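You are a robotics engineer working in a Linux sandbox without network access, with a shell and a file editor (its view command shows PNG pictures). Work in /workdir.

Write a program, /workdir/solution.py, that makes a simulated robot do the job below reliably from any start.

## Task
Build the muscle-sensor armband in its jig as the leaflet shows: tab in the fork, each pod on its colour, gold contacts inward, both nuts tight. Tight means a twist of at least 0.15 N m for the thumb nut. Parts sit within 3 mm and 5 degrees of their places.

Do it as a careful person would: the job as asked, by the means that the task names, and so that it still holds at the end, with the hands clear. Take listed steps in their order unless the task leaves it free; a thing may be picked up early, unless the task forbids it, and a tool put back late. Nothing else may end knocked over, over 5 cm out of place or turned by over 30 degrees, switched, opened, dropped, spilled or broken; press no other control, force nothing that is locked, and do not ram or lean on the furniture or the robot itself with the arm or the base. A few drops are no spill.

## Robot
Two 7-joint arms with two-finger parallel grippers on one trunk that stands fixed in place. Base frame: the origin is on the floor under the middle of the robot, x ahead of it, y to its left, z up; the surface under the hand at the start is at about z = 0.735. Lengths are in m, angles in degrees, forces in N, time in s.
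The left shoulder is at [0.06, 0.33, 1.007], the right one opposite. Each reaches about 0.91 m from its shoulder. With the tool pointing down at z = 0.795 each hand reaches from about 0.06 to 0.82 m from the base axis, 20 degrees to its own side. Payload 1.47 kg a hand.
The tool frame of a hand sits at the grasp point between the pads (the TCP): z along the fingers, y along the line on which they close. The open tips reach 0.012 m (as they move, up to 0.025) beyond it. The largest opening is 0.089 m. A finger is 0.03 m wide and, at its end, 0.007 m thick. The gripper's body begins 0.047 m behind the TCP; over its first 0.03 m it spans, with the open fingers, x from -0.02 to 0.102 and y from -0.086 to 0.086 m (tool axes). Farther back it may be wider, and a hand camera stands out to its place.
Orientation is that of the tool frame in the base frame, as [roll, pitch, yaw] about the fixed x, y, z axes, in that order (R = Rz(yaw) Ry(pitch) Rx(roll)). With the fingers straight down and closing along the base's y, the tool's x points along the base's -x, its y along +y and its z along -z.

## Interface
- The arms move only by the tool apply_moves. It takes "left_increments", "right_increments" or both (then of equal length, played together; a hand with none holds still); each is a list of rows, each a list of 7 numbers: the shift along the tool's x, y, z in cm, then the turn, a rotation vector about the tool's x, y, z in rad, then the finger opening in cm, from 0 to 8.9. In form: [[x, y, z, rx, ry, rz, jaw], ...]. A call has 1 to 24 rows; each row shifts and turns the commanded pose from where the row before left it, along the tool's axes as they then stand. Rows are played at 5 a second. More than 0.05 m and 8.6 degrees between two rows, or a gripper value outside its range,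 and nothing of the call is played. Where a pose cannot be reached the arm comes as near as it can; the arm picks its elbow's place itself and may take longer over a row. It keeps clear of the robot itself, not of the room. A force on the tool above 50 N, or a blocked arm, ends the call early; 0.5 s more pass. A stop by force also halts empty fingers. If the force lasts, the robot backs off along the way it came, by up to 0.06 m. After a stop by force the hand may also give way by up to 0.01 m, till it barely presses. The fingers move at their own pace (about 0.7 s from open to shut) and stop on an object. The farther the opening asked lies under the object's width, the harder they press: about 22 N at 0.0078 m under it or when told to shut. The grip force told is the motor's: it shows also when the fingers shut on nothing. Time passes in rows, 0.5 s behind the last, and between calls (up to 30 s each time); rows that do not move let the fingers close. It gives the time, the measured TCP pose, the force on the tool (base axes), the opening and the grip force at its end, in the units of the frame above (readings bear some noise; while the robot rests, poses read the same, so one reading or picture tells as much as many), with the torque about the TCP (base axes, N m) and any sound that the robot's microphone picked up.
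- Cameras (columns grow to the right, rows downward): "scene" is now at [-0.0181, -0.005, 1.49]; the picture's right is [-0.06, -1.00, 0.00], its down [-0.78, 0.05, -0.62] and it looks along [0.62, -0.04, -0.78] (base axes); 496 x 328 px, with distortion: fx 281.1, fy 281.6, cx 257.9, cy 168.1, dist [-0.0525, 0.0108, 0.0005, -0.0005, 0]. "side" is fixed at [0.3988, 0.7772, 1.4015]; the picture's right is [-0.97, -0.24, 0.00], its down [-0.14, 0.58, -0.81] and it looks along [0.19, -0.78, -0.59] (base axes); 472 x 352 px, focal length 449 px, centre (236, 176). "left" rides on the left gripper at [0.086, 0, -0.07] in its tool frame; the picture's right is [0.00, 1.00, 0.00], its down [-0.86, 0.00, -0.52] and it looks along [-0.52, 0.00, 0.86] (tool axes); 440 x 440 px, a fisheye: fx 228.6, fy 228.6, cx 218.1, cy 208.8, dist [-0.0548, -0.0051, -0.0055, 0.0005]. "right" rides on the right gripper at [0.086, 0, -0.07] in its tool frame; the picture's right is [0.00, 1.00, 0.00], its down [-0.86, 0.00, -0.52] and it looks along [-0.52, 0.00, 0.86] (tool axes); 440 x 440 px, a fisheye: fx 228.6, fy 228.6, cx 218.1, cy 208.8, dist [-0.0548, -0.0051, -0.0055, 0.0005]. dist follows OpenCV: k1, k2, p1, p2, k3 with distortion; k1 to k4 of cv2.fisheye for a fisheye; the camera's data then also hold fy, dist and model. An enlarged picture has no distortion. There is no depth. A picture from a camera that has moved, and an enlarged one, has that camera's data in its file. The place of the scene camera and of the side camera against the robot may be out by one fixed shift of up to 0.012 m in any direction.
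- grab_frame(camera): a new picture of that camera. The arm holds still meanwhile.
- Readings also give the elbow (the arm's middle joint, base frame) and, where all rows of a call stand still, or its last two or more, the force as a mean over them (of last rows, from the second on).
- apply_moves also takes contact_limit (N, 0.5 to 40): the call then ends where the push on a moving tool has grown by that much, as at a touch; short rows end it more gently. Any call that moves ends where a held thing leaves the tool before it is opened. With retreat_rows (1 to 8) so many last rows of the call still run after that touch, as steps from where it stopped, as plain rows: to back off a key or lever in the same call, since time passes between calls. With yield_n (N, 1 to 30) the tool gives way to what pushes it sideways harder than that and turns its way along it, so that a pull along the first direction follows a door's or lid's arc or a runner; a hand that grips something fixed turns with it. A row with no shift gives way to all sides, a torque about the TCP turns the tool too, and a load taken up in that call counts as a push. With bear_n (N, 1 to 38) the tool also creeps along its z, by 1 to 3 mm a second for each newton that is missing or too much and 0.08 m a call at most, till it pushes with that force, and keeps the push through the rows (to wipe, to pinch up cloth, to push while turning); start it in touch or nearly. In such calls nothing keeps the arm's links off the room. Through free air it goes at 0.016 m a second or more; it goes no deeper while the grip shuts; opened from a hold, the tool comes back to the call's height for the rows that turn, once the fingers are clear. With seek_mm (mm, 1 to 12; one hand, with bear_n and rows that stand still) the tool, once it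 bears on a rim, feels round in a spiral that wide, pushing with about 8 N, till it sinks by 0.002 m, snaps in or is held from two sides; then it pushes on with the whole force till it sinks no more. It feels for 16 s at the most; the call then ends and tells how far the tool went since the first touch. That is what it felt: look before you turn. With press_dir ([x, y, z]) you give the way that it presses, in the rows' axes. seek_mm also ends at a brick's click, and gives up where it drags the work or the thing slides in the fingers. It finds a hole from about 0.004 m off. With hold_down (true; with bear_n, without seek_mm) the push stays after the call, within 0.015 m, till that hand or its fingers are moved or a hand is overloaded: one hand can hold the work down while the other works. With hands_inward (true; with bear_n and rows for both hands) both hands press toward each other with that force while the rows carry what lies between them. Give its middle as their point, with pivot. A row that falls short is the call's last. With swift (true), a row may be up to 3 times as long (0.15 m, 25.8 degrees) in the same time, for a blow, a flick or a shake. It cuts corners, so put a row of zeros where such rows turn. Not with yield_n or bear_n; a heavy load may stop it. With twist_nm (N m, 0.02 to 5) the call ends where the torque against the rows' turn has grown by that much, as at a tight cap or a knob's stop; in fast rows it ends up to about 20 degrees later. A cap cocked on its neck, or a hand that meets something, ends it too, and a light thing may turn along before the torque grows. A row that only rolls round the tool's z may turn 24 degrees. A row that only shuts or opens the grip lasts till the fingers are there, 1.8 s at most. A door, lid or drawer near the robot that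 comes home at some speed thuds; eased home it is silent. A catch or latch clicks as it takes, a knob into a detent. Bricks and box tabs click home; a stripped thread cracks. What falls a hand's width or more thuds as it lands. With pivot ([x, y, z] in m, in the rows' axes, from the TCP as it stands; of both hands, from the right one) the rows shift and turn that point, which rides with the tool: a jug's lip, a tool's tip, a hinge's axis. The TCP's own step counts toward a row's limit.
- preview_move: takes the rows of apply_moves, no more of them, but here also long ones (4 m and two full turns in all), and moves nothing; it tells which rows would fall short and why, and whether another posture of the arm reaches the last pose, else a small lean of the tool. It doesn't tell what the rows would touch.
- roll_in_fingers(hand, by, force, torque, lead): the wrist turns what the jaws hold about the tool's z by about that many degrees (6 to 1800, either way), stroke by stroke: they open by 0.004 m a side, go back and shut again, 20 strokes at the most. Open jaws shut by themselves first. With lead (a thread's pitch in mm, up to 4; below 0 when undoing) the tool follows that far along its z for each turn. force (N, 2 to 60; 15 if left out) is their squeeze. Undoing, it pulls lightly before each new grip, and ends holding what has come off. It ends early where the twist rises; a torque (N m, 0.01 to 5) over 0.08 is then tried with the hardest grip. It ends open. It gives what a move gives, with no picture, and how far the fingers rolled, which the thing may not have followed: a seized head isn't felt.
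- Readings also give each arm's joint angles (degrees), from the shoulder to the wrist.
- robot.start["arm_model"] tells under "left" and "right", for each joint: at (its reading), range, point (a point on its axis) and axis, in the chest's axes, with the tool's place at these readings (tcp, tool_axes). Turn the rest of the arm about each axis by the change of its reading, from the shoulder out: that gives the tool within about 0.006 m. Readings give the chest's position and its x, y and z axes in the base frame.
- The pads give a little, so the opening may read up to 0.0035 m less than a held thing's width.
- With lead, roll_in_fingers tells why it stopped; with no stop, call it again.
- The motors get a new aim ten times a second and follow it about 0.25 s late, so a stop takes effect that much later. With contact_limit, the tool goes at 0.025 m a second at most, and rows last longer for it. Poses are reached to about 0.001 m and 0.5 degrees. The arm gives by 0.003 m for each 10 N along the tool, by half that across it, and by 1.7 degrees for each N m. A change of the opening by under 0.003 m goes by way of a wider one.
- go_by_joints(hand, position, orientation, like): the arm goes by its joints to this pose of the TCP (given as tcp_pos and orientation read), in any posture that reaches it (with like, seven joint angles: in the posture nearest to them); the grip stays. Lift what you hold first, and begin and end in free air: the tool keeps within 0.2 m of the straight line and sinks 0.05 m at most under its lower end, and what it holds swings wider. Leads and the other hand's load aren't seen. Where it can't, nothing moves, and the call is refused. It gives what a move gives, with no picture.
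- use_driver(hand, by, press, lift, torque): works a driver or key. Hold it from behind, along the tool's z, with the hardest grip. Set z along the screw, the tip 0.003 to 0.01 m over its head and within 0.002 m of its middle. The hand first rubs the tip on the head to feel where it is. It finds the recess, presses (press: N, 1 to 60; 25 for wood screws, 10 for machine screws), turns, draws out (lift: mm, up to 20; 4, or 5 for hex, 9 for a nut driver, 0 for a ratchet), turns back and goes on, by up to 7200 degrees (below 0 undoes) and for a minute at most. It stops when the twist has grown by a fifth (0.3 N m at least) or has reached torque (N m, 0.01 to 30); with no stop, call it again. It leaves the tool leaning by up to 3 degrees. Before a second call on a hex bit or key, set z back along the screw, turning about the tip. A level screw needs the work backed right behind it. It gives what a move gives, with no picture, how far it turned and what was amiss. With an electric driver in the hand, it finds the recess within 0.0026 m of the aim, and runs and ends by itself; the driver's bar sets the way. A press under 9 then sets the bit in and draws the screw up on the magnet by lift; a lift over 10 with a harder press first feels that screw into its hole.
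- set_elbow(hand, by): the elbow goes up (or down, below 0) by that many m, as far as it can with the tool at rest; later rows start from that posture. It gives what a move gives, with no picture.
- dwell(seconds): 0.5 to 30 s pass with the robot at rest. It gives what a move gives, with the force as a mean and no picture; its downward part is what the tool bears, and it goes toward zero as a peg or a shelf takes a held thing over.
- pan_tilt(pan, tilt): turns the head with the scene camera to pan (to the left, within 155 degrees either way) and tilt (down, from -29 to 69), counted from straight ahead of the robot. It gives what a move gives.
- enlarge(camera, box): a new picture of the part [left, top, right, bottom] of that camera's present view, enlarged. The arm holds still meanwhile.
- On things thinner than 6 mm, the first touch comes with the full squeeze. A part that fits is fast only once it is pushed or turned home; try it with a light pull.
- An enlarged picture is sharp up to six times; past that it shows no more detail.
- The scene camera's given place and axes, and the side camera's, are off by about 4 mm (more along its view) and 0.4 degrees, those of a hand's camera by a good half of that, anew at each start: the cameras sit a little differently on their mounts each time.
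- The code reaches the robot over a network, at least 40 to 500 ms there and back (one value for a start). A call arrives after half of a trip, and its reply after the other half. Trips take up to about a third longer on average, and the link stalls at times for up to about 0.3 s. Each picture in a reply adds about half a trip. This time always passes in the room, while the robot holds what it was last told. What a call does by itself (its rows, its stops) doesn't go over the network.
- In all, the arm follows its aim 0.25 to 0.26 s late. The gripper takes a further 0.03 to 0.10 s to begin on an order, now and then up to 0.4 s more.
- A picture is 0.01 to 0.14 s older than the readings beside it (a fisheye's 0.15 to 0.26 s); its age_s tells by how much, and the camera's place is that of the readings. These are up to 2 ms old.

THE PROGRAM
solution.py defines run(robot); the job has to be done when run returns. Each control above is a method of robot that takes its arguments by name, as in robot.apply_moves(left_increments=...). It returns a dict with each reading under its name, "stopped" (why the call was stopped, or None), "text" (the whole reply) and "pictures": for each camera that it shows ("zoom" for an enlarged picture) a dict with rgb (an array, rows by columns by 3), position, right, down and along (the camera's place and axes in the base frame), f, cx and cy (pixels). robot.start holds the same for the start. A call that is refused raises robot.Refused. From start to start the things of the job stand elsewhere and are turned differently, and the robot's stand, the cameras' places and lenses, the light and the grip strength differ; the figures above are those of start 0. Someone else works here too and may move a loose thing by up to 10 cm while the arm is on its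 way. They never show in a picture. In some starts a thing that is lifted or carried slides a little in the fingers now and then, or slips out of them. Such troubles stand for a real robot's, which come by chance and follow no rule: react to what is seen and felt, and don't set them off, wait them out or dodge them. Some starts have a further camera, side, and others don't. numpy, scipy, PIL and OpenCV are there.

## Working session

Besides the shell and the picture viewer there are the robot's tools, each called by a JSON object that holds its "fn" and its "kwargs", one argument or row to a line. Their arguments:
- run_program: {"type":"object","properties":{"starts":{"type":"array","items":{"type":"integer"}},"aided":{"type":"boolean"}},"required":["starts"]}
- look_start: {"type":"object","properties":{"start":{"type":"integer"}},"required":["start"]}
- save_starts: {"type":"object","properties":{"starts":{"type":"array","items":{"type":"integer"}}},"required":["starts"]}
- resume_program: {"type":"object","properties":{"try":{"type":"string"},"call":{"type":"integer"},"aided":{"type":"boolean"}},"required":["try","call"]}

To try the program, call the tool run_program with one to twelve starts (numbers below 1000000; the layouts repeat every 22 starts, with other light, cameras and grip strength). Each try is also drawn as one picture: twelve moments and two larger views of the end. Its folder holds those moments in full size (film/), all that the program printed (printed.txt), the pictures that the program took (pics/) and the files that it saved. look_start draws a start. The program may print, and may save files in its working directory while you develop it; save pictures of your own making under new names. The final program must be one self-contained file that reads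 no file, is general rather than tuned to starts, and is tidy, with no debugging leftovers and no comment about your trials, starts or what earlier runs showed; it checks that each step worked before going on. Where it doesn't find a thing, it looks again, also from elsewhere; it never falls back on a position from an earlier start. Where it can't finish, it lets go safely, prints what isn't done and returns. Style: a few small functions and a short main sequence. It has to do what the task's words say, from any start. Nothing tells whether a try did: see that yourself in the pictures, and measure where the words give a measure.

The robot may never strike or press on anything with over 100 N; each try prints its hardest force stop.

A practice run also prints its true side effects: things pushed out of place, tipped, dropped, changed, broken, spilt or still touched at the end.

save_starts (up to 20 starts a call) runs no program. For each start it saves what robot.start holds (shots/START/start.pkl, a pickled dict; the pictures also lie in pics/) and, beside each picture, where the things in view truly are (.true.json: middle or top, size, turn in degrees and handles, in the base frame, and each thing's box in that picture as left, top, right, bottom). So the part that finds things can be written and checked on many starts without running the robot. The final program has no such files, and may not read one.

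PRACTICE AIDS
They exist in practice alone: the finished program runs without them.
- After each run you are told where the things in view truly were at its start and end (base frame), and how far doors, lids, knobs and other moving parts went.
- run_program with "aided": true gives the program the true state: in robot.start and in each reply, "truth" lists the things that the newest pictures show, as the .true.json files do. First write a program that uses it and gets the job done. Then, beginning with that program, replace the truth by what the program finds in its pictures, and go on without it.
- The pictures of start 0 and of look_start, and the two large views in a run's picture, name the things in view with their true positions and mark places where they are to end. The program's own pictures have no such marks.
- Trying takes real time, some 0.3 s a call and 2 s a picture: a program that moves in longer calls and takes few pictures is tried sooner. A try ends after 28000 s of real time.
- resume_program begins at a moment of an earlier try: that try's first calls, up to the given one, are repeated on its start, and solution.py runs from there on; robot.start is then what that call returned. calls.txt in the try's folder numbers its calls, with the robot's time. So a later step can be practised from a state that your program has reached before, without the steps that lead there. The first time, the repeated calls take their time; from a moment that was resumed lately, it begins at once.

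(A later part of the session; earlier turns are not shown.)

```bash
cd /workdir && cat src/b_vision.py
```

```text
# ---------------------------------------------------------------- seeing

def sample(image, uv):
    uv = uv.astype('f4')
    return cv2.remap(image, uv[..., 0], uv[..., 1], cv2.INTER_LINEAR, borderMode=cv2.BORDER_REPLICATE)


def tints(rgb):
    rgb = rgb.astype('f4') + 10
    return np.log(np.stack([rgb[..., 0] / rgb[..., 1], rgb[..., 2] / rgb[..., 1], rgb.mean(-1)], -1))


def table_tint(camera, rgb):
    """The table's tint in a picture, and how much brightness may count: little if it shows no table."""
    tint = tints(rgb[::4, ::4]).reshape(-1, 3)
    table = tint[np.abs(tint[:, :2] - TABLE_TINT).max(1) < 0.15]
    if len(table) > len(tint) / 10:
        camera.cast = np.median(table[:, :2], 0)
        return np.float32([*camera.cast, np.median(table[:, 2]), 2.5])
    return np.float32([*camera.cast, np.median(tint[:, 2]) - 0.2, 0.8])


def likeness(rgb, table):
    """How well each pixel fits each of the COLOURS: 1 for the one that it fits best."""
    weights = np.float32([6, 6, table[3]])
    known, tint = np.float32(list(COLOURS.values())) * weights, (tints(rgb) - table[:3]) * weights
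    cost = np.minimum(*((known[:, k] ** 2).sum(1) - 2 * tint @ known[:, k].T for k in (0, 1)))
    return np.exp((cost.min(-1, keepdims=True) - cost) / 2)


class View:
    """A picture without distortion; its camera's mount corrects the pose that the robot told."""

    def __init__(self, camera, told, f, centre, rgb, hands=(), table=None):
        self.camera, self.told, self.f, self.centre, self.rgb = camera, told, f, np.array(centre), rgb
        self.hands, self.tone = hands, np.sqrt(rgb.astype('f4') + 8)
        self.table = table_tint(camera, rgb) if table is None else table

    @property
    def pose(self):
        return self.told @ self.camera.mount

    def project(self, points):
        d = carry(inv(self.pose), points)
        return self.centre + self.f * d[..., :2] / np.maximum(d[..., 2:], 1e-3)

    def scale(self, point):
        """Pixels to the metre at this point."""
        return self.f / carry(inv(self.pose), point)[2]

    def holds(self, uv, border=2):
        return ((uv > border) & (uv < np.array(self.rgb.shape[1::-1]) - 1 - border)).all(-1)

    def crop(self, point, radius, scale):
        k, half = min(1, scale / self.scale(point)), int(radius * min(scale, self.scale(point))) + 4
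        shift = half - k * self.project(point)
        size = int(2 * half / k) + 9
        corner = np.round(self.project(point)) - size // 2
        rgb = cv2.getRectSubPix(self.rgb, (size | 1, size | 1), tuple(corner + size // 2))
        rgb = cv2.GaussianBlur(rgb, (0, 0), 0.45 / k) if k < 0.8 else rgb
        rgb = cv2.warpAffine(rgb, np.c_[k * np.eye(2), shift + k * corner], (2 * half + 1, 2 * half + 1))
        return View(self.camera, self.told, k * self.f, k * self.centre + shift, rgb, self.hands, self.table)

    def colours(self, uv):
        return likeness(sample(self.rgb, uv), self.table)

    def outline(self, shape, T, blockers=()):
        """What should show of a shape: edge points with their pixel places, normals and lengths
        (mm); spots with their pixel places, colours and weights; and the share that is in sight."""
        eye, scale, blockers = self.pose[:3, 3], self.scale(T[:3, 3]), [*blockers, *self.hands]
        E, S = shape.seen(carry(inv(T), eye), scale)
        P, Q = carry(T, E[:, :3]), carry(T, S[:, :3])
        uv, st = self.project(P), self.project(Q)
        along = self.project(P + E[:, 3:6] @ T[:3, :3].T) - uv
        length = np.linalg.norm(along, axis=1) * 1000 / scale
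        area = shape.pitch ** 2 * (unit(eye - Q) * (S[:, 3:6] @ T[:3, :3].T)).sum(1)
        i, k = self.holds(uv) & ~hidden(P, eye, blockers), self.holds(st) & ~hidden(Q, eye, blockers)
        edges = E[i, :3], uv[i], unit(along[i])[:, ::-1] * [1, -1], length[i]
        return edges, (st[k], S[k, 6].astype(int), area[k]), i.mean() if i.any() else 0

    def nearest_edges(self, uv, normal, reach):
        """How far along each normal the picture has an edge, and how clear it is (0 to 1)."""
        blur, k = max(0.7, reach / 5), np.arange(-reach - 2, reach + 3)
        line, side = uv[:, None] + k[:, None] * normal[:, None], normal[:, None, ::-1] * [1, -1]
        tone = cv2.GaussianBlur(self.tone, (0, 0), blur)
        profile = sum(sample(tone, line + a * side) for a in (-blur, 0, blur)) / 3
        g = np.linalg.norm(profile[:, 2:] - profile[:, :-2], axis=2) * max(blur, 1.2)
        a, b, c, k = g[:, :-2], g[:, 1:-1], g[:, 2:], k[2:-2]
        peak = np.where((b >= a) & (b > c), b, 0)
        best = np.arange(len(uv)), (np.sqrt(peak) * np.exp(-(k / reach) ** 2)).argmax(1)
        fine = np.clip(0.5 * (a - c)[best] / np.minimum((a - 2 * b + c)[best], -1e-6), -1, 1)
        return k[best[1]] + fine, np.clip(peak[best] / 0.5, 0, 1)


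def slide(view, shape, guesses, radius):
    """Slides each guessed pose over the picture to where edges and colours agree best. Yields how
    well they agree, and the ray from the camera to the shape's middle."""
    middle = carry(guesses[0], shape.middle)
    view = view.crop(middle, 1.5 * shape.radius + radius, np.clip(34 / shape.radius, 700, 2000))
    tone, n = cv2.GaussianBlur(view.tone, (0, 0), 0.7), int(radius * view.scale(middle)) + 1
    gv, gu = np.gradient(tone, axis=(0, 1))
    maps = [np.linalg.norm(gu * np.cos(a) + gv * np.sin(a), axis=2) for a in np.arange(8, dtype='f4') * np.pi / 8]
    maps = [np.clip((maps[k] - 0.8 * maps[k - 4]) / 0.35, 0, 1) for k in range(8)]
    maps = [(e + cv2.dilate(e, np.ones((3, 3)))) / 2 for e in maps] + [*likeness(view.rgb, view.table).transpose(2, 0, 1)]
    maps = [np.pad(layer - 0.4, n) for layer in maps]
    windows = sliding_window_view(np.float32(maps), (2 * n + 1, 2 * n + 1), (1, 2))
    for T in guesses:
        (_, uv, normal, length), (st, colour, area), _ = view.outline(shape, T)
        way = np.round(np.arctan2(normal[:, 1], normal[:, 0]) * 8 / np.pi).astype(int) % 8
        u, v = np.round(np.r_[uv, st]).astype(int).T
        merit = np.tensordot(np.float32(np.r_[length, area]), windows[np.r_[way, 8 + colour], v, u], 1)
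        pixel = view.project(carry(T, shape.middle)) + np.unravel_index(merit.argmax(), merit.shape)[::-1] - n
        yield merit.max(), unit(view.pose[:3, :3] @ np.r_[pixel - view.centre, view.f])


def meeting_point(eyes, rays, near):
    """Where rays meet; one ray alone meets the level of the given point."""
    across = [np.eye(3) - np.outer(ray, ray) for ray in rays] + [np.outer(Z, Z) / 500]
    return np.linalg.solve(sum(across), sum(A @ p for A, p in zip(across, [*eyes, near])))


def slack(mm, degrees, R=np.eye(3)):
    """How far a pose may be off along and about each of three axes."""
    return block_diag(R * mm / 1000, R * np.radians(degrees))


ON_FLOOR, UNEVEN, ANYHOW = slack([20, 20, 0.1], [0.01, 0.01, 10]), slack([10, 10, 3], [2, 2, 10]), slack(10, 10)
CERTAIN, SURE, FAIR, POOR = 0.8, 0.72, 0.5, 0.3


def fit(views, shape, T, play, blockers=(), mount_play=np.zeros((6, 6)), reaches=(2.5, 1.5, 0.8, 0.5)):
    """Brings the shape's edges onto those of the pictures, sought within ever smaller reaches (mm).
    The camera's mount may be given some play too."""
    play, moved, camera = block_diag(play, mount_play), np.zeros(12), views[0].camera
    for reach in reaches:
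        middle, rows = carry(T, shape.middle), []
        for view in views:
            points, uv, normal, length = view.outline(shape, T, blockers)[0]
            if len(uv):
                scale, eye, P = view.scale(middle), view.pose, carry(T, points)
                pixels = max(2, round(reach * scale / 1000))
                off, clear = view.nearest_edges(uv, normal, pixels)
                d = carry(inv(eye), P)
                g = view.f * np.c_[normal, -(normal * d[:, :2]).sum(1) / d[:, 2]] / d[:, 2:]
                w = g @ eye[:3, :3].T
                rows.append(np.c_[w, np.cross(P - middle, w), -g, -np.cross(d, g), off,
                                  clear * length / 2, np.full(len(uv), pixels / 3)])
        if not rows:
            break
        rows, step = np.concatenate(rows), np.zeros(12)
        J, (off, weight, width) = rows[:, :12] @ play, rows[:, 12:].T
        for _ in range(6):
            w = weight / (1 + ((J @ step - off) / width) ** 2) ** 2
            step = np.linalg.solve(J.T @ (J * w[:, None]) + np.eye(12), J.T @ (w * off) - moved)
        moved, step = moved + step, play @ step
        T = pose(step[:3]) @ turned(T, turn(step[3:6]), middle)
        camera.mount = camera.mount @ pose(step[6:9], turn(step[9:]))
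    return T


def judge(view, shape, T, blockers=()):
    """How well a pose explains the picture: a merit to compare poses by, and a grade from 0 to 1."""
    (_, uv, normal, length), (st, colour, area), share = view.outline(shape, T, blockers)
    if share < 0.1 or not len(st):
        return 0, 0
    width = max(1.2, view.scale(T[:3, 3]) * 0.0004)
    off, clear = view.nearest_edges(uv, normal, round(2 * width))
    edge = clear * np.exp(-(off / width) ** 2)
    tint = view.colours(st[None])[0, np.arange(len(st)), colour]
    own = area * (colour == list(COLOURS).index(shape.colour)) + 1e-9
    grade = np.average(edge, weights=length) * np.average(tint, weights=own) ** 0.5 * min(1, share / 0.45)
    return length @ (edge - 0.5) + area @ (tint - 0.4), grade


Match = namedtuple('Match', 'pose merit grade')


def best_match(views, shape, starts, play, blockers=()):
    """The best of the fits from these poses."""
    fits = (fit(views, shape, T, play, blockers) for T in starts)
    return max((Match(T, *np.mean([judge(view, shape, T, blockers) for view in views], 0)) for T in fits),
               key=lambda match: match.merit)


def locate(views, shape, guesses, radius, play, blockers=(), tries=4, also=()):
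    """The best match within a radius of the guesses, or right at one of the further poses."""
    slid, starts = zip(guesses, *(slide(view, shape, guesses, radius) for view in views)), list(also)
    spread = play[:3, :3] @ play[:3, :3].T
    follow = spread @ inv(spread + 5e-7 * np.eye(3))
    for T, *hits in sorted(slid, key=lambda row: -sum(merit for merit, _ in row[1:]))[:tries]:
        middle = carry(T, shape.middle)
        met = meeting_point([view.pose[:3, 3] for view in views], [ray for _, ray in hits], middle)
        starts.append(pose(follow @ np.clip(met - middle, -3 * radius, 3 * radius)) @ T)
    return best_match(views, shape, starts, play, blockers)


def align(views, shape, T, play, blockers):
    """Fits a shape's pose and the mount of the camera to its views from several sides."""
    camera, shift, step = views[0].camera, play[:3, :3], np.zeros(6)
    guesses = [raised(T, height) for height in (-0.007, 0, 0.007)]
    seen = [locate([view], shape, guesses, 0.025, slack([20, 20, 10], [0.2, 0.2, 1]), blockers).pose for view in views]
    off = np.concatenate([(P - T)[:3, 3] for P in seen]) * 1000
    J = np.concatenate([np.c_[1000 * shift, -3 * view.pose[:3, :3]] for view in views])
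    for width in (50, 10, 5, 2, 2):
        weight = 1 / (1 + ((J @ step - off) / width) ** 2)
        step = np.linalg.solve(J.T @ (J * weight[:, None]) + np.eye(6), J.T @ (weight * off))
    camera.mount = camera.mount @ pose(0.003 * step[3:])
    return fit(views, shape, pose(shift @ step[:3]) @ T, play, blockers, slack(2, 0.1), (3, 2, 2, 1.5, 1, 0.8, 0.5, 0.5))


def way_round(views, shape, match, flips, play, blockers, lead=2):
    """The match fitted once more, or one of its flips if that has a clear lead in merit."""
    match = max(match, best_match(views, shape, [match.pose], play, blockers), key=lambda m: m.merit)
    other = best_match(views, shape, [match.pose @ flip for flip in flips], play, blockers) if flips else match
    return other if other.merit > match.merit + lead and other.grade > match.grade else match


def tipped(shape, T):
    """The poses that tip a shape a little to all sides."""
    return [turned(T, turn(0.005 / shape.radius * np.array(tip)), carry(T, shape.middle))
            for tip in itertools.product((0, -1, 1, -2, 2), (0, -1, 1, -2, 2), (0, -1, 1))]


def tumbled(shape, T):
    """Poses of all orientations about a shape's middle."""
    return [pose(carry(T, shape.middle) - R @ shape.middle, R) for R in Rotation.random(500, random_state=0).as_matrix()]


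def recognise(views, shape, expected, guesses, blockers):
    """The match for a shape that should be in an expected pose, but may lie otherwise or lean on something."""
    match, good = locate(views, shape, guesses, 0.02, UNEVEN, blockers, also=expected), 0.66 if shape.flips else FAIR
    for vary, anew in ((tipped, True), (tumbled if shape.flips else tipped, False), (tipped, False), (None, False)):
        match = way_round(views, shape, match, shape.flips, UNEVEN, blockers)
        if match.grade > good or vary is None:
            return match
        guesses = vary(shape, expected[0] if anew else match.pose)
        match = locate(views, shape, guesses, 0.025, ANYHOW, blockers, 6, [match.pose])


def stitch(camera, pictures, hands=()):
    """One view from enlarged pictures that a camera took from one place."""
    first = pictures[0]
    f, boxes = first['f'], []
    for p in pictures:
        boxes.append((np.array([[0, 0], p['rgb'].shape[1::-1]]) - [p['cx'], p['cy']]) * f / p['f'])
    low = np.min(boxes, (0, 1))
    size = np.round(np.max(boxes, (0, 1)) - low).astype(int)
    rgb, filled = np.zeros((*size[::-1], 3), 'f4'), np.zeros(size[::-1], bool)
    for p, box in zip(pictures, boxes):
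        M = np.c_[np.eye(2) * f / p['f'], box[0] - low]
        tile = cv2.warpAffine(np.float32(p['rgb']) + 1, M, size, borderMode=cv2.BORDER_REPLICATE)
        inside = cv2.warpAffine(np.ones(p['rgb'].shape[:2], 'u1'), M, size, flags=cv2.INTER_NEAREST) > 0
        gain = np.median(rgb[inside & filled] / tile[inside & filled]) if (inside & filled).any() else 1
        rgb[~filled] = gain * tile[~filled]
        filled |= inside
    return View(camera, picture_pose(first), f, -low, rgb - 1, hands)


def picture_pose(picture):
    axes = np.array([picture['right'], picture['down'], picture['along']]).T
    return pose(picture['position'], Rotation.from_matrix(axes).as_matrix())


def table_map(view, colour, height=0):
    """A grid over the table, and how much of the colour the view shows at each of its points."""
    grid = np.stack(np.meshgrid(np.arange(0.25, 1, 0.004), np.arange(-0.55, 0.7, 0.004), TABLE + height), -1)[:, :, 0]
    uv = view.project(grid)
    return grid, view.colours(uv)[..., list(COLOURS).index(colour)] * view.holds(uv)


def likely_places(view, shape):
    """The places where the shape's colour gathers in a patch or band of its size, best first."""
    grid, colour = table_map(view, shape.colour, shape.spots[:, 2].mean())
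    own = shape.spots[shape.spots[:, 6] == list(COLOURS).index(shape.colour)]
    low, high = np.percentile(np.linalg.norm(own[:, :2], axis=1), (0, 90)) / 0.004
    r = np.hypot(*np.mgrid[-32:33, -32:33])
    inside, outside = (r > low - 2) & (r < high), (r > high + 2) & (r < high + 6) | (r < low - 4)
    heat = cv2.filter2D(colour, -1, inside / inside.sum() - 0.8 * outside / outside.sum())
    for _ in range(40):
        if heat.max() < 0.22:
            return
        place = grid.reshape(-1, 3)[heat.argmax()]
        heat[np.abs(grid - place).max(2) < max(0.022, shape.radius / 2)] = 0
        yield place


def resting(shape, place, floor, rests, yaws):
    """The poses in which a shape may rest with its middle over a place."""
    poses = []
    for rest, yaw in itertools.product(rests, yaws):
        R = about(Z, yaw) @ rest
        poses.append(pose([*(place - R @ shape.middle)[:2], floor - (shape.cloud @ R[2]).min()], R))
    return poses
```

```bash
cd /workdir && cat src/c_robot.py src/d_cell.py
```

```text
# ---------------------------------------------------------------- the robot

class Trouble(Exception):
    """A step did not work out."""


class Link:
    """Calls the robot's controls and keeps its newest readings."""

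    def __init__(self, robot):
        self.robot, self.now = robot, dict(robot.start)

    def __call__(self, control, **arguments):
        try:
            reply = getattr(self.robot, control)(**arguments)
        except self.robot.Refused as refusal:
            raise Trouble(f'{control} was refused: {refusal}')
        self.now.update(reply)
        return reply


class Camera:
    def __init__(self, link, name):
        self.link, self.name, self.mount, self.cast = link, name, np.eye(4), TABLE_TINT
        self.lens = link.robot.start['pictures'][name]

    def look(self, told, points, hands=(), tiles=(1, 1)):
        """An enlarged view of the points, from the pose that the camera is told to have."""
        lens, tiles = self.lens, np.array(tiles)
        K = np.array([[lens['f'], 0, lens['cx']], [0, lens['fy'], lens['cy']], [0, 0, 1]])
        model, size = cv2.fisheye if lens['model'] == 'fisheye' else cv2, np.array(lens['rgb'].shape[1::-1])
        ahead = np.maximum(carry(inv(told @ self.mount), points), [-9, -9, 0.02])
        ahead = np.clip(ahead / ahead[:, 2:], -1, 1)
        uv = model.projectPoints(ahead[:, None], np.zeros(3), np.zeros(3), K, lens['dist'])[0][:, 0]
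        low, high = np.clip([uv.min(0), uv.max(0)], 0.05 * size, 0.95 * size)
        pitch = (high - low) / (tiles + 0.15)
        half = size * np.clip((1.15 * pitch / size).max(), 1 / 6, 0.9) / 2
        middles = [np.clip(low + (np.add(k, 0.575)) * pitch, half, size - 1 - half) for k in np.ndindex(*tiles)]
        boxes = [np.r_[m - half, m + half].round().astype(int).tolist() for m in middles]
        pictures = [self.link('enlarge', camera=self.name, box=box)['pictures']['zoom'] for box in boxes]
        return stitch(self, pictures, hands)


def hand_boxes(gap):
    """The gripper as boxes in the tool frame, each with its x, y and z range: fingers first, camera last."""
    g, boxes = gap * 500, []
    for a, b, *z in ((0, 7, 13, 25), (0, 14, -15, 13), (-4, 18, -25, -15), (-4, 33, -35, -25), (-4, 55, -47, -35)):
        boxes += [(-15.5, 15.5, g + a, g + b, *z), (-15.5, 15.5, -g - b, -g - a, *z)]
    boxes += [(-22, 32, -65, 65, -78, -47), (-60, 60, -65, 65, -300, -78), (32, 102, -25, 25, -110, -52)]
    return np.reshape(boxes, (-1, 3, 2)) / 1000


def clearance(boxes, T, cloud):
    """How far boxes at the pose T stay from a cloud of points, up to 2 cm; below 0 they overlap."""
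    points = carry(inv(T), cloud)
    points = points[((points > boxes[..., 0].min(0) - 0.02) & (points < boxes[..., 1].max(0) + 0.02)).all(1)]
    return (np.abs(points[:, None] - boxes.mean(2)) - np.diff(boxes)[..., 0] / 2).max(2).min(initial=0.02)


def lowest(boxes, T):
    return T[2, 3] + (boxes * T[2, :3, None]).min(2).sum(1).min()


def distance(A, B):
    """How far apart two poses are, in mm and in degrees."""
    return 1000 * np.linalg.norm(A[:3, 3] - B[:3, 3]), np.degrees(np.linalg.norm(rotvec(A[:3, :3] @ B[:3, :3].T)))


class Arm:
    def __init__(self, link, name):
        self.link, self.name, self.side = link, name, 1 if name == 'left' else -1
        model, chest = link.now['arm_model'][name], pose(link.now['chest position'], np.array(link.now['chest axes']).T)
        self.at, self.limits = np.radians(model['at']), np.radians(model['range'])
        self.points, self.axes = carry(chest, np.array(model['point'])), unit(np.array(model['axis']) @ chest[:3, :3].T)
        self.tool, self.shoulder = chest @ pose(model['tcp'], np.array(model['tool_axes']).T), self.points[0]
        self.camera, self.aim, self.jaw, self.load = Camera(link, name), self.pose, 0.089, None
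        self.eye = inv(self.pose) @ picture_pose(self.camera.lens)
        self.home = pose([0.27, 0.06 + 0.39 * self.side, 1.02], about(X, 180))

    def read(self, reading):
        return self.link.now[f'{self.name}_{reading}']

    @property
    def pose(self):
        return pose(self.read('tcp_pos'), Rotation.from_euler('xyz', self.read('orientation'), degrees=True).as_matrix())

    def look(self, points):
        """An enlarged view of the points, taken once the arm has settled."""
        self.link('dwell', seconds=1)
        return self.camera.look(self.pose @ self.eye, points, self.solids())

    def solids(self):
        """The fingers and the gripper's body, which may hide things from a camera."""
        normals = np.r_[-np.eye(3), np.eye(3)]
        boxes = hand_boxes(self.read('finger_gap'))[:-2]
        return placed([np.c_[normals, np.r_[-box[:, 0], box[:, 1]]] for box in boxes], self.pose)

    def forward(self, q):
        """The tool's pose at these joint angles, and how each joint moves it."""
        T, points, axes = np.eye(4), [], []
        for axis, point, change in zip(self.axes, self.points, q - self.at):
            points.append(carry(T, point))
            axes.append(T[:3, :3] @ axis)
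            T = T @ turned(np.eye(4), turn(axis * change), point)
        T = T @ self.tool
        return T, np.c_[np.cross(axes, T[:3, 3] - np.array(points)), 0.3 * np.array(axes)].T

    def spare(self, T):
        """How much farther the arm could stretch at this pose of the tool."""
        wrist = carry(inv(T), self.shoulder) + 0.247 * Z
        return 0.646 - np.hypot(np.hypot(*wrist[:2]) - 0.076, wrist[2])

    def within_reach(self, T):
        while self.spare(T) < 0 and np.linalg.norm((T[:3, 3] - self.shoulder)[:2]) > 0.3:
            T = pose(unit(self.shoulder - T[:3, 3]) * [0.002, 0.002, 0]) @ T
        return T

    def posture(self, T):
        """Joint angles for a pose, with the elbow up and no joint near its end, or None."""
        out = T[:3, 3] - 0.2 * T[:3, 2] - self.shoulder
        q, free = np.r_[-self.side * np.arctan2(out[1], out[0]), np.radians([25, 0, 95, 0, 60, 0])], [0, 1, 3, 4, 5, 6]
        R = self.forward(q)[0][:3, :3].T @ T[:3, :3]
        q[6] = -self.side * np.arctan2(R[1, 0] - R[0, 1], R[0, 0] + R[1, 1])
        for _ in range(40):
            now, J = self.forward(q)
            J, miss = J[:, free], np.r_[(T - now)[:3, 3], 0.3 * rotvec(T[:3, :3] @ now[:3, :3].T)]
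            if np.linalg.norm(miss) < 5e-4:
                q = (q + np.pi) % (2 * np.pi) - np.pi
                return q if np.all(np.abs(q - self.limits.mean(1)) < np.diff(self.limits)[:, 0] / 2 - 0.1) else None
            step = J.T @ np.linalg.solve(J @ J.T + (1e-6 + 0.02 * miss @ miss) * np.eye(6), miss)
            q[free] += step * min(1, 0.5 / np.abs(step).max())
        return None

    def move(self, *path, step=0.045, **options):
        """Moves the tool straight from pose to pose. Tells whether it got there."""
        rows, way = [], unit((path[-1] - (self.aim, *path)[-2])[:3, 3])
        for T in path:
            change = inv(self.aim) @ T
            shift, spin, self.aim = change[:3, 3], rotvec(change[:3, :3]), T
            n = int(max(np.linalg.norm(shift) / step, np.linalg.norm(spin) / 0.14)) + 1
            rows += [np.r_[turn(-spin * k / n) @ shift * 100 / n, spin / n, self.jaw * 100].tolist() for k in range(n)]
        stopped = any(self.link('apply_moves', **{f'{self.name}_increments': rows[k:k + 24]}, **options)['stopped']
                      for k in range(0, len(rows), 24))
        if stopped and 'contact_limit' in options:
            self.aim = pose(way * (way @ (self.pose - self.aim)[:3, 3])) @ self.aim
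        astray = max(distance(self.pose, self.aim)) > 3.5
        if astray:
            self.aim = self.pose
        return not (stopped or astray)

    def correct(self):
        """Has the next move make up for most of what the tool is off its aim."""
        self.aim = pose(0.7 * (self.pose - self.aim)[:3, 3]) @ self.aim

    def set_jaw(self, opening):
        self.jaw = float(np.clip(opening, 0, 0.089))
        self.move(self.aim)

    def holds_something(self):
        return self.read('finger_gap') > self.jaw + 0.003 and self.read('grasp_force') > 5

    def jump(self, T):
        """Goes to a pose by the joints, which keeps the elbow upright, or else straight."""
        q, euler = self.posture(T), Rotation.from_matrix(T[:3, :3]).as_euler('xyz', degrees=True)
        if q is None:
            return self.move(T, step=0.02)
        try:
            stopped = self.link('go_by_joints', hand=self.name, position=T[:3, 3].tolist(),
                                orientation=euler.tolist(), like=np.degrees(q).tolist())['stopped']
        except Trouble:
            return self.move(T, step=0.02)
        self.aim = self.pose if stopped else T
        return not stopped

    def route(self, A, B, splits=2):
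        """The stops of a way by the joints, enough that it neither sags nor swings wide, and the poses passed."""
        q0, q1 = self.posture(A), self.posture(B)
        if q0 is None or q1 is None:
            return None
        count = int(max(distance(A, B)[0] / 25, np.abs(q1 - q0).max() / 0.12)) + 3
        passed = [self.forward(q)[0] for q in np.linspace(q0, q1, count)]
        line, track = np.linspace(A[:3, 3], B[:3, 3], count), np.array(passed)[:, :3, 3]
        if splits and (track[:, 2].min() < line[:, 2].min() - 0.015 or np.linalg.norm(track - line, axis=1).max() > 0.15):
            middle = self.within_reach(pose(line[count // 2], passed[count // 2][:3, :3]))
            first, second = self.route(A, middle, splits - 1), self.route(middle, B, splits - 1)
            if first and second:
                return first[0] + second[0], first[1] + second[1]
        return [B], passed

    def travel(self, T, cloud, load=()):
        """Goes through the air to a pose. It sets out and arrives as much higher and farther back as
        keeps hand and load clear of the cloud."""
        start, boxes = self.aim, np.array([*hand_boxes(max(self.jaw, self.read('finger_gap'))), *load])
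        room = min(0.012, clearance(boxes, start, cloud), clearance(boxes, T, cloud)) - 0.003
        low, best = min(lowest(boxes, start), lowest(boxes, T)) - 0.005, (-np.inf, start, [T])
        detours = [pose([-back, 0, up]) for back, up in ((0, 0), (0, 0.02), (0.03, 0.02), (0.07, 0.04), (0.13, 0.06))]
        for i, k in sorted(np.ndindex(5, 5), key=sum):
            A, B = self.within_reach(detours[i] @ start), self.within_reach(detours[k] @ T)
            stops, passed = self.route(A, B) or ([], [])
            margin = min((min(clearance(boxes, P, cloud) - room, lowest(boxes, P) - low) for P in passed), default=-np.inf)
            best = max(best, (margin, A, stops), key=lambda way: way[0])
            if margin > 0:
                break
        for go, P in ((self.move, best[1]), *((self.jump, P) for P in best[2]), (self.move, T)):
            if max(distance(self.aim, P)) > 0.3 and not go(P):
                raise Trouble(f'the {self.name} arm was stopped on its way')


# ---------------------------------------------------------------- the parts and where they are

UPRIGHT = [np.eye(3)]
POD_RESTS = UPRIGHT + [about(X, 90) @ about(Z, a) for a in (0, 90, 180, 270)]
NUT_RESTS = [about(Y, a) for a in (0, 90, 180)]
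Grip = namedtuple('Grip', 'pose width cost')
Goal = namedtuple('Goal', 'pose cost lean seat')


def grips_round(point, widths, yaws, tilts, holds):
    """Grips from all sides. A hold is how far a point lies from the finger tips and aside (mm), and its cost."""
    for yaw, tilt, (depth, aside, cost) in itertools.product(yaws, tilts, holds):
        R = about(Z, yaw) @ DOWN @ about(Y, tilt)
        yield Grip(pose((point + R @ [aside, 0, depth - 25]) / 1000, R), widths[yaw % 180 > 0], cost)


def pod_grips():
    holds = (11, 0, 0), (11, 4, 1.3), (11, -4, 1.3), (4, 0, 1.2), (0, 7, 4), (0, -7, 4), (-3, 0, 12)
    return grips_round([0, -0.8, 36], (0.0168, 0.026), range(0, 360, 90), range(-105, 106, 15), holds)


def nut_grips():
    holds = (5.5, 0, 0), (2, 0, 6), (2.5, 8, 3), (2.5, -8, 3), (-1, 7, 12), (-1, -7, 12)
    return grips_round([0, 0, 9.5], (0.0218, 0.0218), range(0, 360, 30), range(-180, 180, 15), holds)


def band_grips():
    """Across a ring's band at one of its slots."""
    for yaw, flip, tilt in itertools.product(SLOTS.values(), (90, 270), range(-30, 31, 15)):
        R = about(Z, yaw + flip) @ DOWN @ about(Y, tilt)
        T = pose(about(Z, yaw) @ X * PITCH_CIRCLE / 1000 - R @ [-0.008 * np.sign(R[2, 0].round(3)), 0, 0.025], R)
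        yield Grip(raised(T, 0.0025 - lowest(hand_boxes(0.0185), T)), 0.0185, abs(tilt) / 5)


class Thing:
    """A shape with its pose as far as known, and the grade of the picture that gave it."""

    def __init__(self, name, shape, grips=(), seats=(), entry=0, lean=1, yaws=(0,), rests=UPRIGHT, screwed=False):
        self.name, self.shape, self.grips, self.seats, self.screwed = name, shape, list(grips), seats, screwed
        self.entry, self.lean, self.yaws, self.rests, self.small = entry, lean, yaws, rests, shape.radius < 0.04
        self.pose, self.grade, self.done, self.pushes, self.misses = None, 0, False, 0, 0
        self.last_at, self.not_at, self.last_overview = [], [], None

    @property
    def middle(self):
        return carry(self.pose, self.shape.middle)

    @property
    def cloud(self):
        return carry(self.pose, self.shape.cloud)

    def surroundings(self, margin):
        return (self.cloud[::9, None] + margin * np.r_[np.eye(3), -np.eye(3)]).reshape(-1, 3)

    def sits_at(self, T, above=0):
        """Whether the thing is in this pose, or no more than so much above it."""
        off, axes = self.middle - carry(T, self.shape.middle), [2] if self.screwed else [0, 2]
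        return np.linalg.norm(off - np.clip(off[2], 0, above) * Z) < 0.0025 and \
            all(angle(self.pose[:3, k], T[:3, k]) < 0.15 / self.shape.radius for k in axes)

    def lose(self):
        if self.grade > SURE:
            self.last_at = [self.middle]
        self.pose, self.grade, self.done = None, 0, False


def armband():
    """The parts in the leaflet's order. Their seats are given from the pod ring's place."""
    def seat(a, z, yaw):
        return pose(about(Z, a) @ X * PITCH_CIRCLE / 1000 + z * Z, about(Z, yaw))
    studs = [seat(a, 0.0565, yaw) for a in (0, 180) for yaw in range(0, 360, 30)]
    return [
        Thing('pod ring', pod_ring_shape(), band_grips(), [np.eye(4)], 0.014, yaws=range(0, 360, 6)),
        *(Thing(f'{colour} pod', pod_shape(colour), pod_grips(), [seat(a, 0.0007, a - 90)], 0.013, 9,
                range(0, 360, 15), POD_RESTS) for colour, a in SLOTS.items()),
        Thing('top ring', top_ring_shape(), band_grips(), [pose(0.0465 * Z, about(Z, a)) for a in (0, 180)], 0.023,
              yaws=range(0, 180, 6)),
        *(Thing(f'{which} nut', nut_shape(), nut_grips(), studs, 0.013, 1, range(0, 360, 15), NUT_RESTS, True)
          for which in ('first', 'second'))]


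class Cell:
    """The robot, and what it knows of the things on the table."""

    def __init__(self, robot):
        self.link = Link(robot)
        self.arms, self.head = [Arm(self.link, name) for name in ('left', 'right')], Camera(self.link, 'scene')
        self.jig, self.leaflet, self.parts = Thing('jig', jig_shape()), Thing('leaflet', leaflet_shape()), armband()
        self.ring, self.floor, self.head_pose, self.overview = self.parts[0], TABLE, None, None
        self.wall = self.clutter = np.zeros((0, 3))

    def known(self, but=None):
        return [t for t in (self.jig, self.leaflet, *self.parts) if t.pose is not None and t is not but]

    def cloud(self, but=None):
        return np.concatenate([self.wall, *(t.cloud for t in self.known(but))])

    def blockers(self, but=None):
        return [s for t in self.known(but) for s in placed(t.shape.solids, t.pose)]

    def park(self, arm):
        if max(distance(arm.pose, arm.home)) > 15:
            arm.travel(arm.home, self.cloud())

    def go(self, arm, T):
        """Takes an empty hand to a pose, the other one out of its way."""
        self.park(self.arms[arm is self.arms[0]])
        arm.travel(T, self.cloud())

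    def look_over_table(self):
        for arm in self.arms:
            self.park(arm)
        corners = np.array([[0.33, 0.6, TABLE], [0.33, -0.5, TABLE], [1, 0.1, TABLE + 0.05]])
        self.overview = self.head.look(self.head_pose, corners, [s for arm in self.arms for s in arm.solids()], (3, 2))
        return self.overview

    def poses_to_look_from(self, arm, point, range_):
        """Poses of a hand, all round a point, from which its camera looks at that point."""
        cloud, out = np.r_[self.cloud(), self.clutter], unit(np.cross(point - arm.shoulder, Z))
        for lean, yaw in itertools.product((0, 15, 30, 45), range(0, 360, 30)):
            R = about(out, lean) @ about(Z, yaw) @ DOWN
            T = pose(point - R @ carry(arm.eye, range_ * Z), R)
            if arm.spare(T) > 0.01 and lowest(hand_boxes(0.089), T) > self.floor + 0.095 \
                    and clearance(hand_boxes(0.089), T, cloud) > 0.019 and arm.posture(T) is not None:
                yield T

    def tour(self, arm, point, count):
        """Takes a hand to so many poses, as unlike as can be, from which it looks at a point."""
        poses, used = list(self.poses_to_look_from(arm, point, 0.26)), []
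        for _ in range(min(count, len(poses))):
            used.append(max(poses, key=lambda T: min((distance(T, U)[1] for U in used), default=0)
                            - angle(T[:3, 2], -Z) / 3))
            self.go(arm, used[-1])
            yield

    def nearest_arm(self, point):
        return min(self.arms, key=lambda arm: np.linalg.norm(arm.shoulder - point))

    def two_views(self, arm, points):
        """Views of the points from a little to the left and to the right of where a hand is, and so
        far back that the fingers do not hide them."""
        here, views = arm.aim, []
        back = np.clip(0.024 - (carry(inv(here), points) @ [1, 0, 0.75]).min(), 0, 0.03)
        for side in (-0.04, 0.04):
            T = here @ pose([-back, side, 0])
            T = arm.within_reach(raised(T, max(0, (here - T)[2, 3])))
            ways = (T, arm.within_reach(here @ pose(side * Y)))
            arm.move(next((T for T in ways if clearance(hand_boxes(arm.jaw), T, self.cloud()) > 0.005), here), step=0.02)
            views.append(arm.look(points))
        return views

    def seats(self, part):
        """The poses in which a part belongs in the armband."""
        base = self.ring.pose if self.ring.done else raised(self.jig.pose, PLATE)
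        taken = [p for p in self.parts if p.done and p is not part and p.screwed]
        return [base @ seat for seat in part.seats if not any(p.sits_at(base @ seat) for p in taken)]

    def rest_poses(self, part, place):
        """How a part may rest at a place: on the table, on the jig's plate or on what is built there."""
        x, y, _ = carry(inv(self.jig.pose), place)
        heights = [PLATE * (max(abs(x), abs(y + 0.01)) < 0.087)]
        if self.ring.done and np.hypot(x, y) < 0.06 + part.shape.radius and part.shape.colour in ('teal', 'white'):
            heights.append(0.062)
        return [T for h in heights for T in resting(part.shape, place, self.floor + h, part.rests, part.yaws)]

    def may_be_at(self, part, place):
        taken = [t.middle for t in self.known(part) if t.grade > SURE and t.small and part.small]
        return np.linalg.norm((place - self.nearest_arm(place).shoulder)[:2]) < 0.92 and \
            all(np.linalg.norm(place - p) > 0.014 for p in taken + part.not_at)

    def buried(self, part, match):
        """Whether a match puts a small part into the table or a fixture."""
        middle = carry(match.pose, part.shape.middle)
        solids = [s for t in (self.jig, self.leaflet) for s in placed(t.shape.solids, t.pose)]
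        return part.small and (middle[2] < self.floor or hidden(middle[None], middle + Z, solids)[0])

    def trust(self, part, match):
        """A match's grade, less if it lies on clutter. It is nil if the part cannot be there, or if the
        match was to be seen already while the part was elsewhere."""
        middle, eye = carry(match.pose, part.shape.middle), self.overview.pose[:3, 3]
        view, place = part.last_overview or (None, middle)
        if self.buried(part, match) or not self.may_be_at(part, middle) or np.linalg.norm(middle - place) > 0.025 \
                and best_match([view], part.shape, [match.pose], ON_FLOOR).grade > 0.8 * match.grade:
            return 0
        behind = eye + (middle - eye) * (TABLE - eye[2]) / (middle - eye)[2]
        return match.grade - 0.25 * any(np.linalg.norm((self.clutter - behind)[:, :2], axis=1) < 0.012)

    def search(self, view, part):
        """Looks all over a view for a part and keeps the best place for it."""
        eye, blockers = view.pose[:3, 3], self.blockers(part)
        places = (p for p in likely_places(view, part.shape)
                  if self.may_be_at(part, p) and not hidden(p[None] + PLATE * Z, eye, [*blockers, *view.hands])[0])
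        for place in itertools.chain(part.last_at, places):
            guesses = self.rest_poses(part, place)
            if view.holds(view.project(carry(guesses[0], part.shape.middle))):
                match = locate([view], part.shape, guesses, 0.03, ON_FLOOR, blockers, 3)
                grade = self.trust(part, match) if match.grade > part.grade else 0
                if grade > max(part.grade, POOR):
                    part.pose, part.grade = match.pose, grade
            if part.grade > SURE:
                break

    def survey(self):
        """Sees whether the loose parts are still where they were, and seeks those that are not."""
        view = self.look_over_table()
        loose = sorted((p for p in self.parts if not p.done), key=lambda p: (p.small, p.shape.colour == 'white'))
        for part in (p for p in loose if p.pose is not None):
            match = locate([view], part.shape, [part.pose], 0.003, ON_FLOOR, self.blockers(part), also=[part.pose])
            if match.grade > FAIR and part.grade > SURE:
                part.last_overview = view, part.middle
            elif match.grade < 0.35 and view.outline(part.shape, part.pose, self.blockers(part))[2] > 0.5:
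                part.lose()
        for part in (p for p in loose if p.pose is None):
            self.search(view, part)
            if part.grade > SURE:
                part.last_overview = view, part.middle

    def inspect(self, arm, part):
        """Finds the exact pose of a part that a hand is above. Tells whether it is there."""
        for _ in range(2):
            place, views = part.middle, self.two_views(arm, part.surroundings(0.014))
            seats = [T for T in self.seats(part) if np.linalg.norm(carry(T, part.shape.middle) - place) < 0.03]
            match = recognise(views, part.shape, [part.pose, *seats[:2]], [part.pose, *self.rest_poses(part, place)],
                              self.blockers(part))
            if match.grade < 0.4 or np.linalg.norm(carry(match.pose, part.shape.middle) - place) < 0.012:
                break
            part.pose = match.pose
        if match.grade < (0.55 if part.small else 0.42) or self.buried(part, match):
            part.not_at.append(place)
            part.lose()
            return False
        part.pose, part.grade, part.last_at, part.not_at = match.pose, 1, [], []
        if part.screwed and angle(match.pose[:3, 2], Z) > 10:
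            part.pose = match.pose @ pose(R=about(Z, np.degrees(np.arctan2(match.pose[2, 1], match.pose[2, 0]))))
        return True

    def confirm(self, part):
        """Takes a closer look at where a part seems to be."""
        if part.pose is None:
            return False
        arm = self.nearest_arm(part.middle)
        for _ in self.tour(arm, part.middle, 1):
            return self.inspect(arm, part)
        part.not_at.append(part.middle)
        part.lose()
        return False

    def views_all_over(self, first):
        """Views by the hands' cameras of these places and of the jig, then of the table round it. The
        head's view comes after each lot."""
        around = [self.jig.middle + [x, y, 0] for x in (0.08, -0.2) for y in (0.25, -0.25)]
        for points in ([*first, self.jig.middle], around):
            for point in points:
                arm, point = self.nearest_arm(point), np.r_[point[:2], self.floor + 0.02]
                for _ in self.tour(arm, point, 2):
                    yield arm.look(point + disc(0.14, 0))
            yield self.overview

    def seek(self, part):
        """Makes sure of a part that the head's camera does not show well. Tells whether it was found."""
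        views = self.views_all_over(part.last_at)
        while not self.confirm(part):
            view = next(views, None)
            if view is None:
                part.not_at = []
                return False
            self.search(view, part)
        return True

    def find_parts(self, wanted):
        """Makes sure of the loose parts. One that was sought in vain is sought again when it is wanted."""
        self.survey()
        for part in self.parts:
            if part.done:
                part.last_overview = None
            elif part.grade < CERTAIN and (part is wanted or not part.misses):
                part.misses += not self.seek(part)

    def find_jig(self):
        """The jig's pose as the head's camera shows it, and that pose brought to the table's height."""
        view, shape = self.look_over_table(), self.jig.shape
        for place in itertools.islice(likely_places(view, shape), 4):
            guesses = [pose([*place[:2], TABLE + h], about(Z, a)) for h in (-0.016, 0, 0.016) for a in range(-110, -69, 2)]
            seen, _, grade = locate([view], shape, guesses, 0.06, slack(20, [0.4, 0.4, 5]), tries=2)
            if grade > 0.45:
                eye, ray = view.pose[:3, 3], (seen - view.pose)[:3, 3]
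                yaw = np.degrees(np.arctan2(seen[1, 0], seen[0, 0]))
                return seen, pose(eye + ray * (TABLE - eye[2]) / ray[2], about(Z, yaw))
        raise Trouble('the jig is not to be seen')

    def find_obstacles(self):
        """Finds the leaflet, the wall at the table's right edge, and other bulky things on the table."""
        behind = self.jig.pose @ pose(0.16 * Y)
        view = self.head.look(self.head_pose, carry(behind, 1.3 * self.leaflet.shape.cloud - 0.05 * Y))
        guesses = [behind @ pose(R=about(Z, a)) for a in range(-10, 11, 2)]
        found = locate([view], self.leaflet.shape, guesses, 0.08, slack([20, 20, 0.1], [0.2, 0.2, 5]), tries=2).pose
        self.leaflet.pose, view = found @ pose(-0.004 * Y), self.overview
        grid, table = table_map(view, 'table')
        edge = grid[np.argmax((table[:, 25:125] > 0.5).mean(1) > 0.3), 0, 1]
        self.wall = np.mgrid[0.2:1:0.02, edge:edge + 0.01, TABLE:TABLE + 0.4:0.02].reshape(3, -1).T
        covered = hidden(grid.reshape(-1, 3), view.pose[:3, 3], [*self.blockers(), *view.hands]).reshape(table.shape)
        other = np.uint8((table < 0.5) & view.holds(view.project(grid)) & ~covered)
        bulky = grid[::3, ::3][cv2.morphologyEx(other, cv2.MORPH_OPEN, np.ones((12, 12)))[::3, ::3] > 0]
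        self.clutter = np.concatenate([bulky + height * Z for height in (0.02, 0.05, 0.08, 0.11, 0.14)])

    def calibrate(self, arm, count, play):
        """Fits the jig's pose and the mount of a hand's camera to views from several sides."""
        jig, views, blockers = self.jig, [], self.blockers(self.jig)
        for _ in self.tour(arm, jig.middle, count):
            views += self.two_views(arm, carry(jig.pose, rect(210, 210, 8, y=-10) / 1000))
        if not views:
            raise Trouble(f'the {arm.name} camera cannot get to the jig')
        jig.pose = align(views, jig.shape, jig.pose, play, blockers)
        if np.mean([judge(view, jig.shape, jig.pose, blockers)[1] for view in views]) < POOR:
            raise Trouble(f'the {arm.name} camera does not show the jig as it should')

    def set_up(self):
        """Finds the jig and the obstacles, and brings the three cameras into line on the jig."""
        for arm in self.arms:
            arm.jump(arm.home)
        self.link('pan_tilt', pan=6, tilt=49)
        self.head_pose = picture_pose(self.link('grab_frame', camera='scene')['pictures']['scene'])
        seen, self.jig.pose = self.find_jig()
        self.head.mount = inv(self.head_pose) @ self.jig.pose @ inv(seen) @ self.head_pose
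        self.find_obstacles()
        near, leaflet = self.nearest_arm(self.jig.middle), inv(self.jig.pose) @ self.leaflet.pose
        self.calibrate(near, 3, slack([20, 20, 0.2], [0.005, 0.005, 2]))
        self.leaflet.pose, self.floor = self.jig.pose @ leaflet, self.jig.pose[2, 3]
        self.head.mount = inv(self.head_pose) @ self.jig.pose @ inv(seen) @ self.head_pose
        self.calibrate(self.arms[near is self.arms[0]], 2, slack(0, 0))
```

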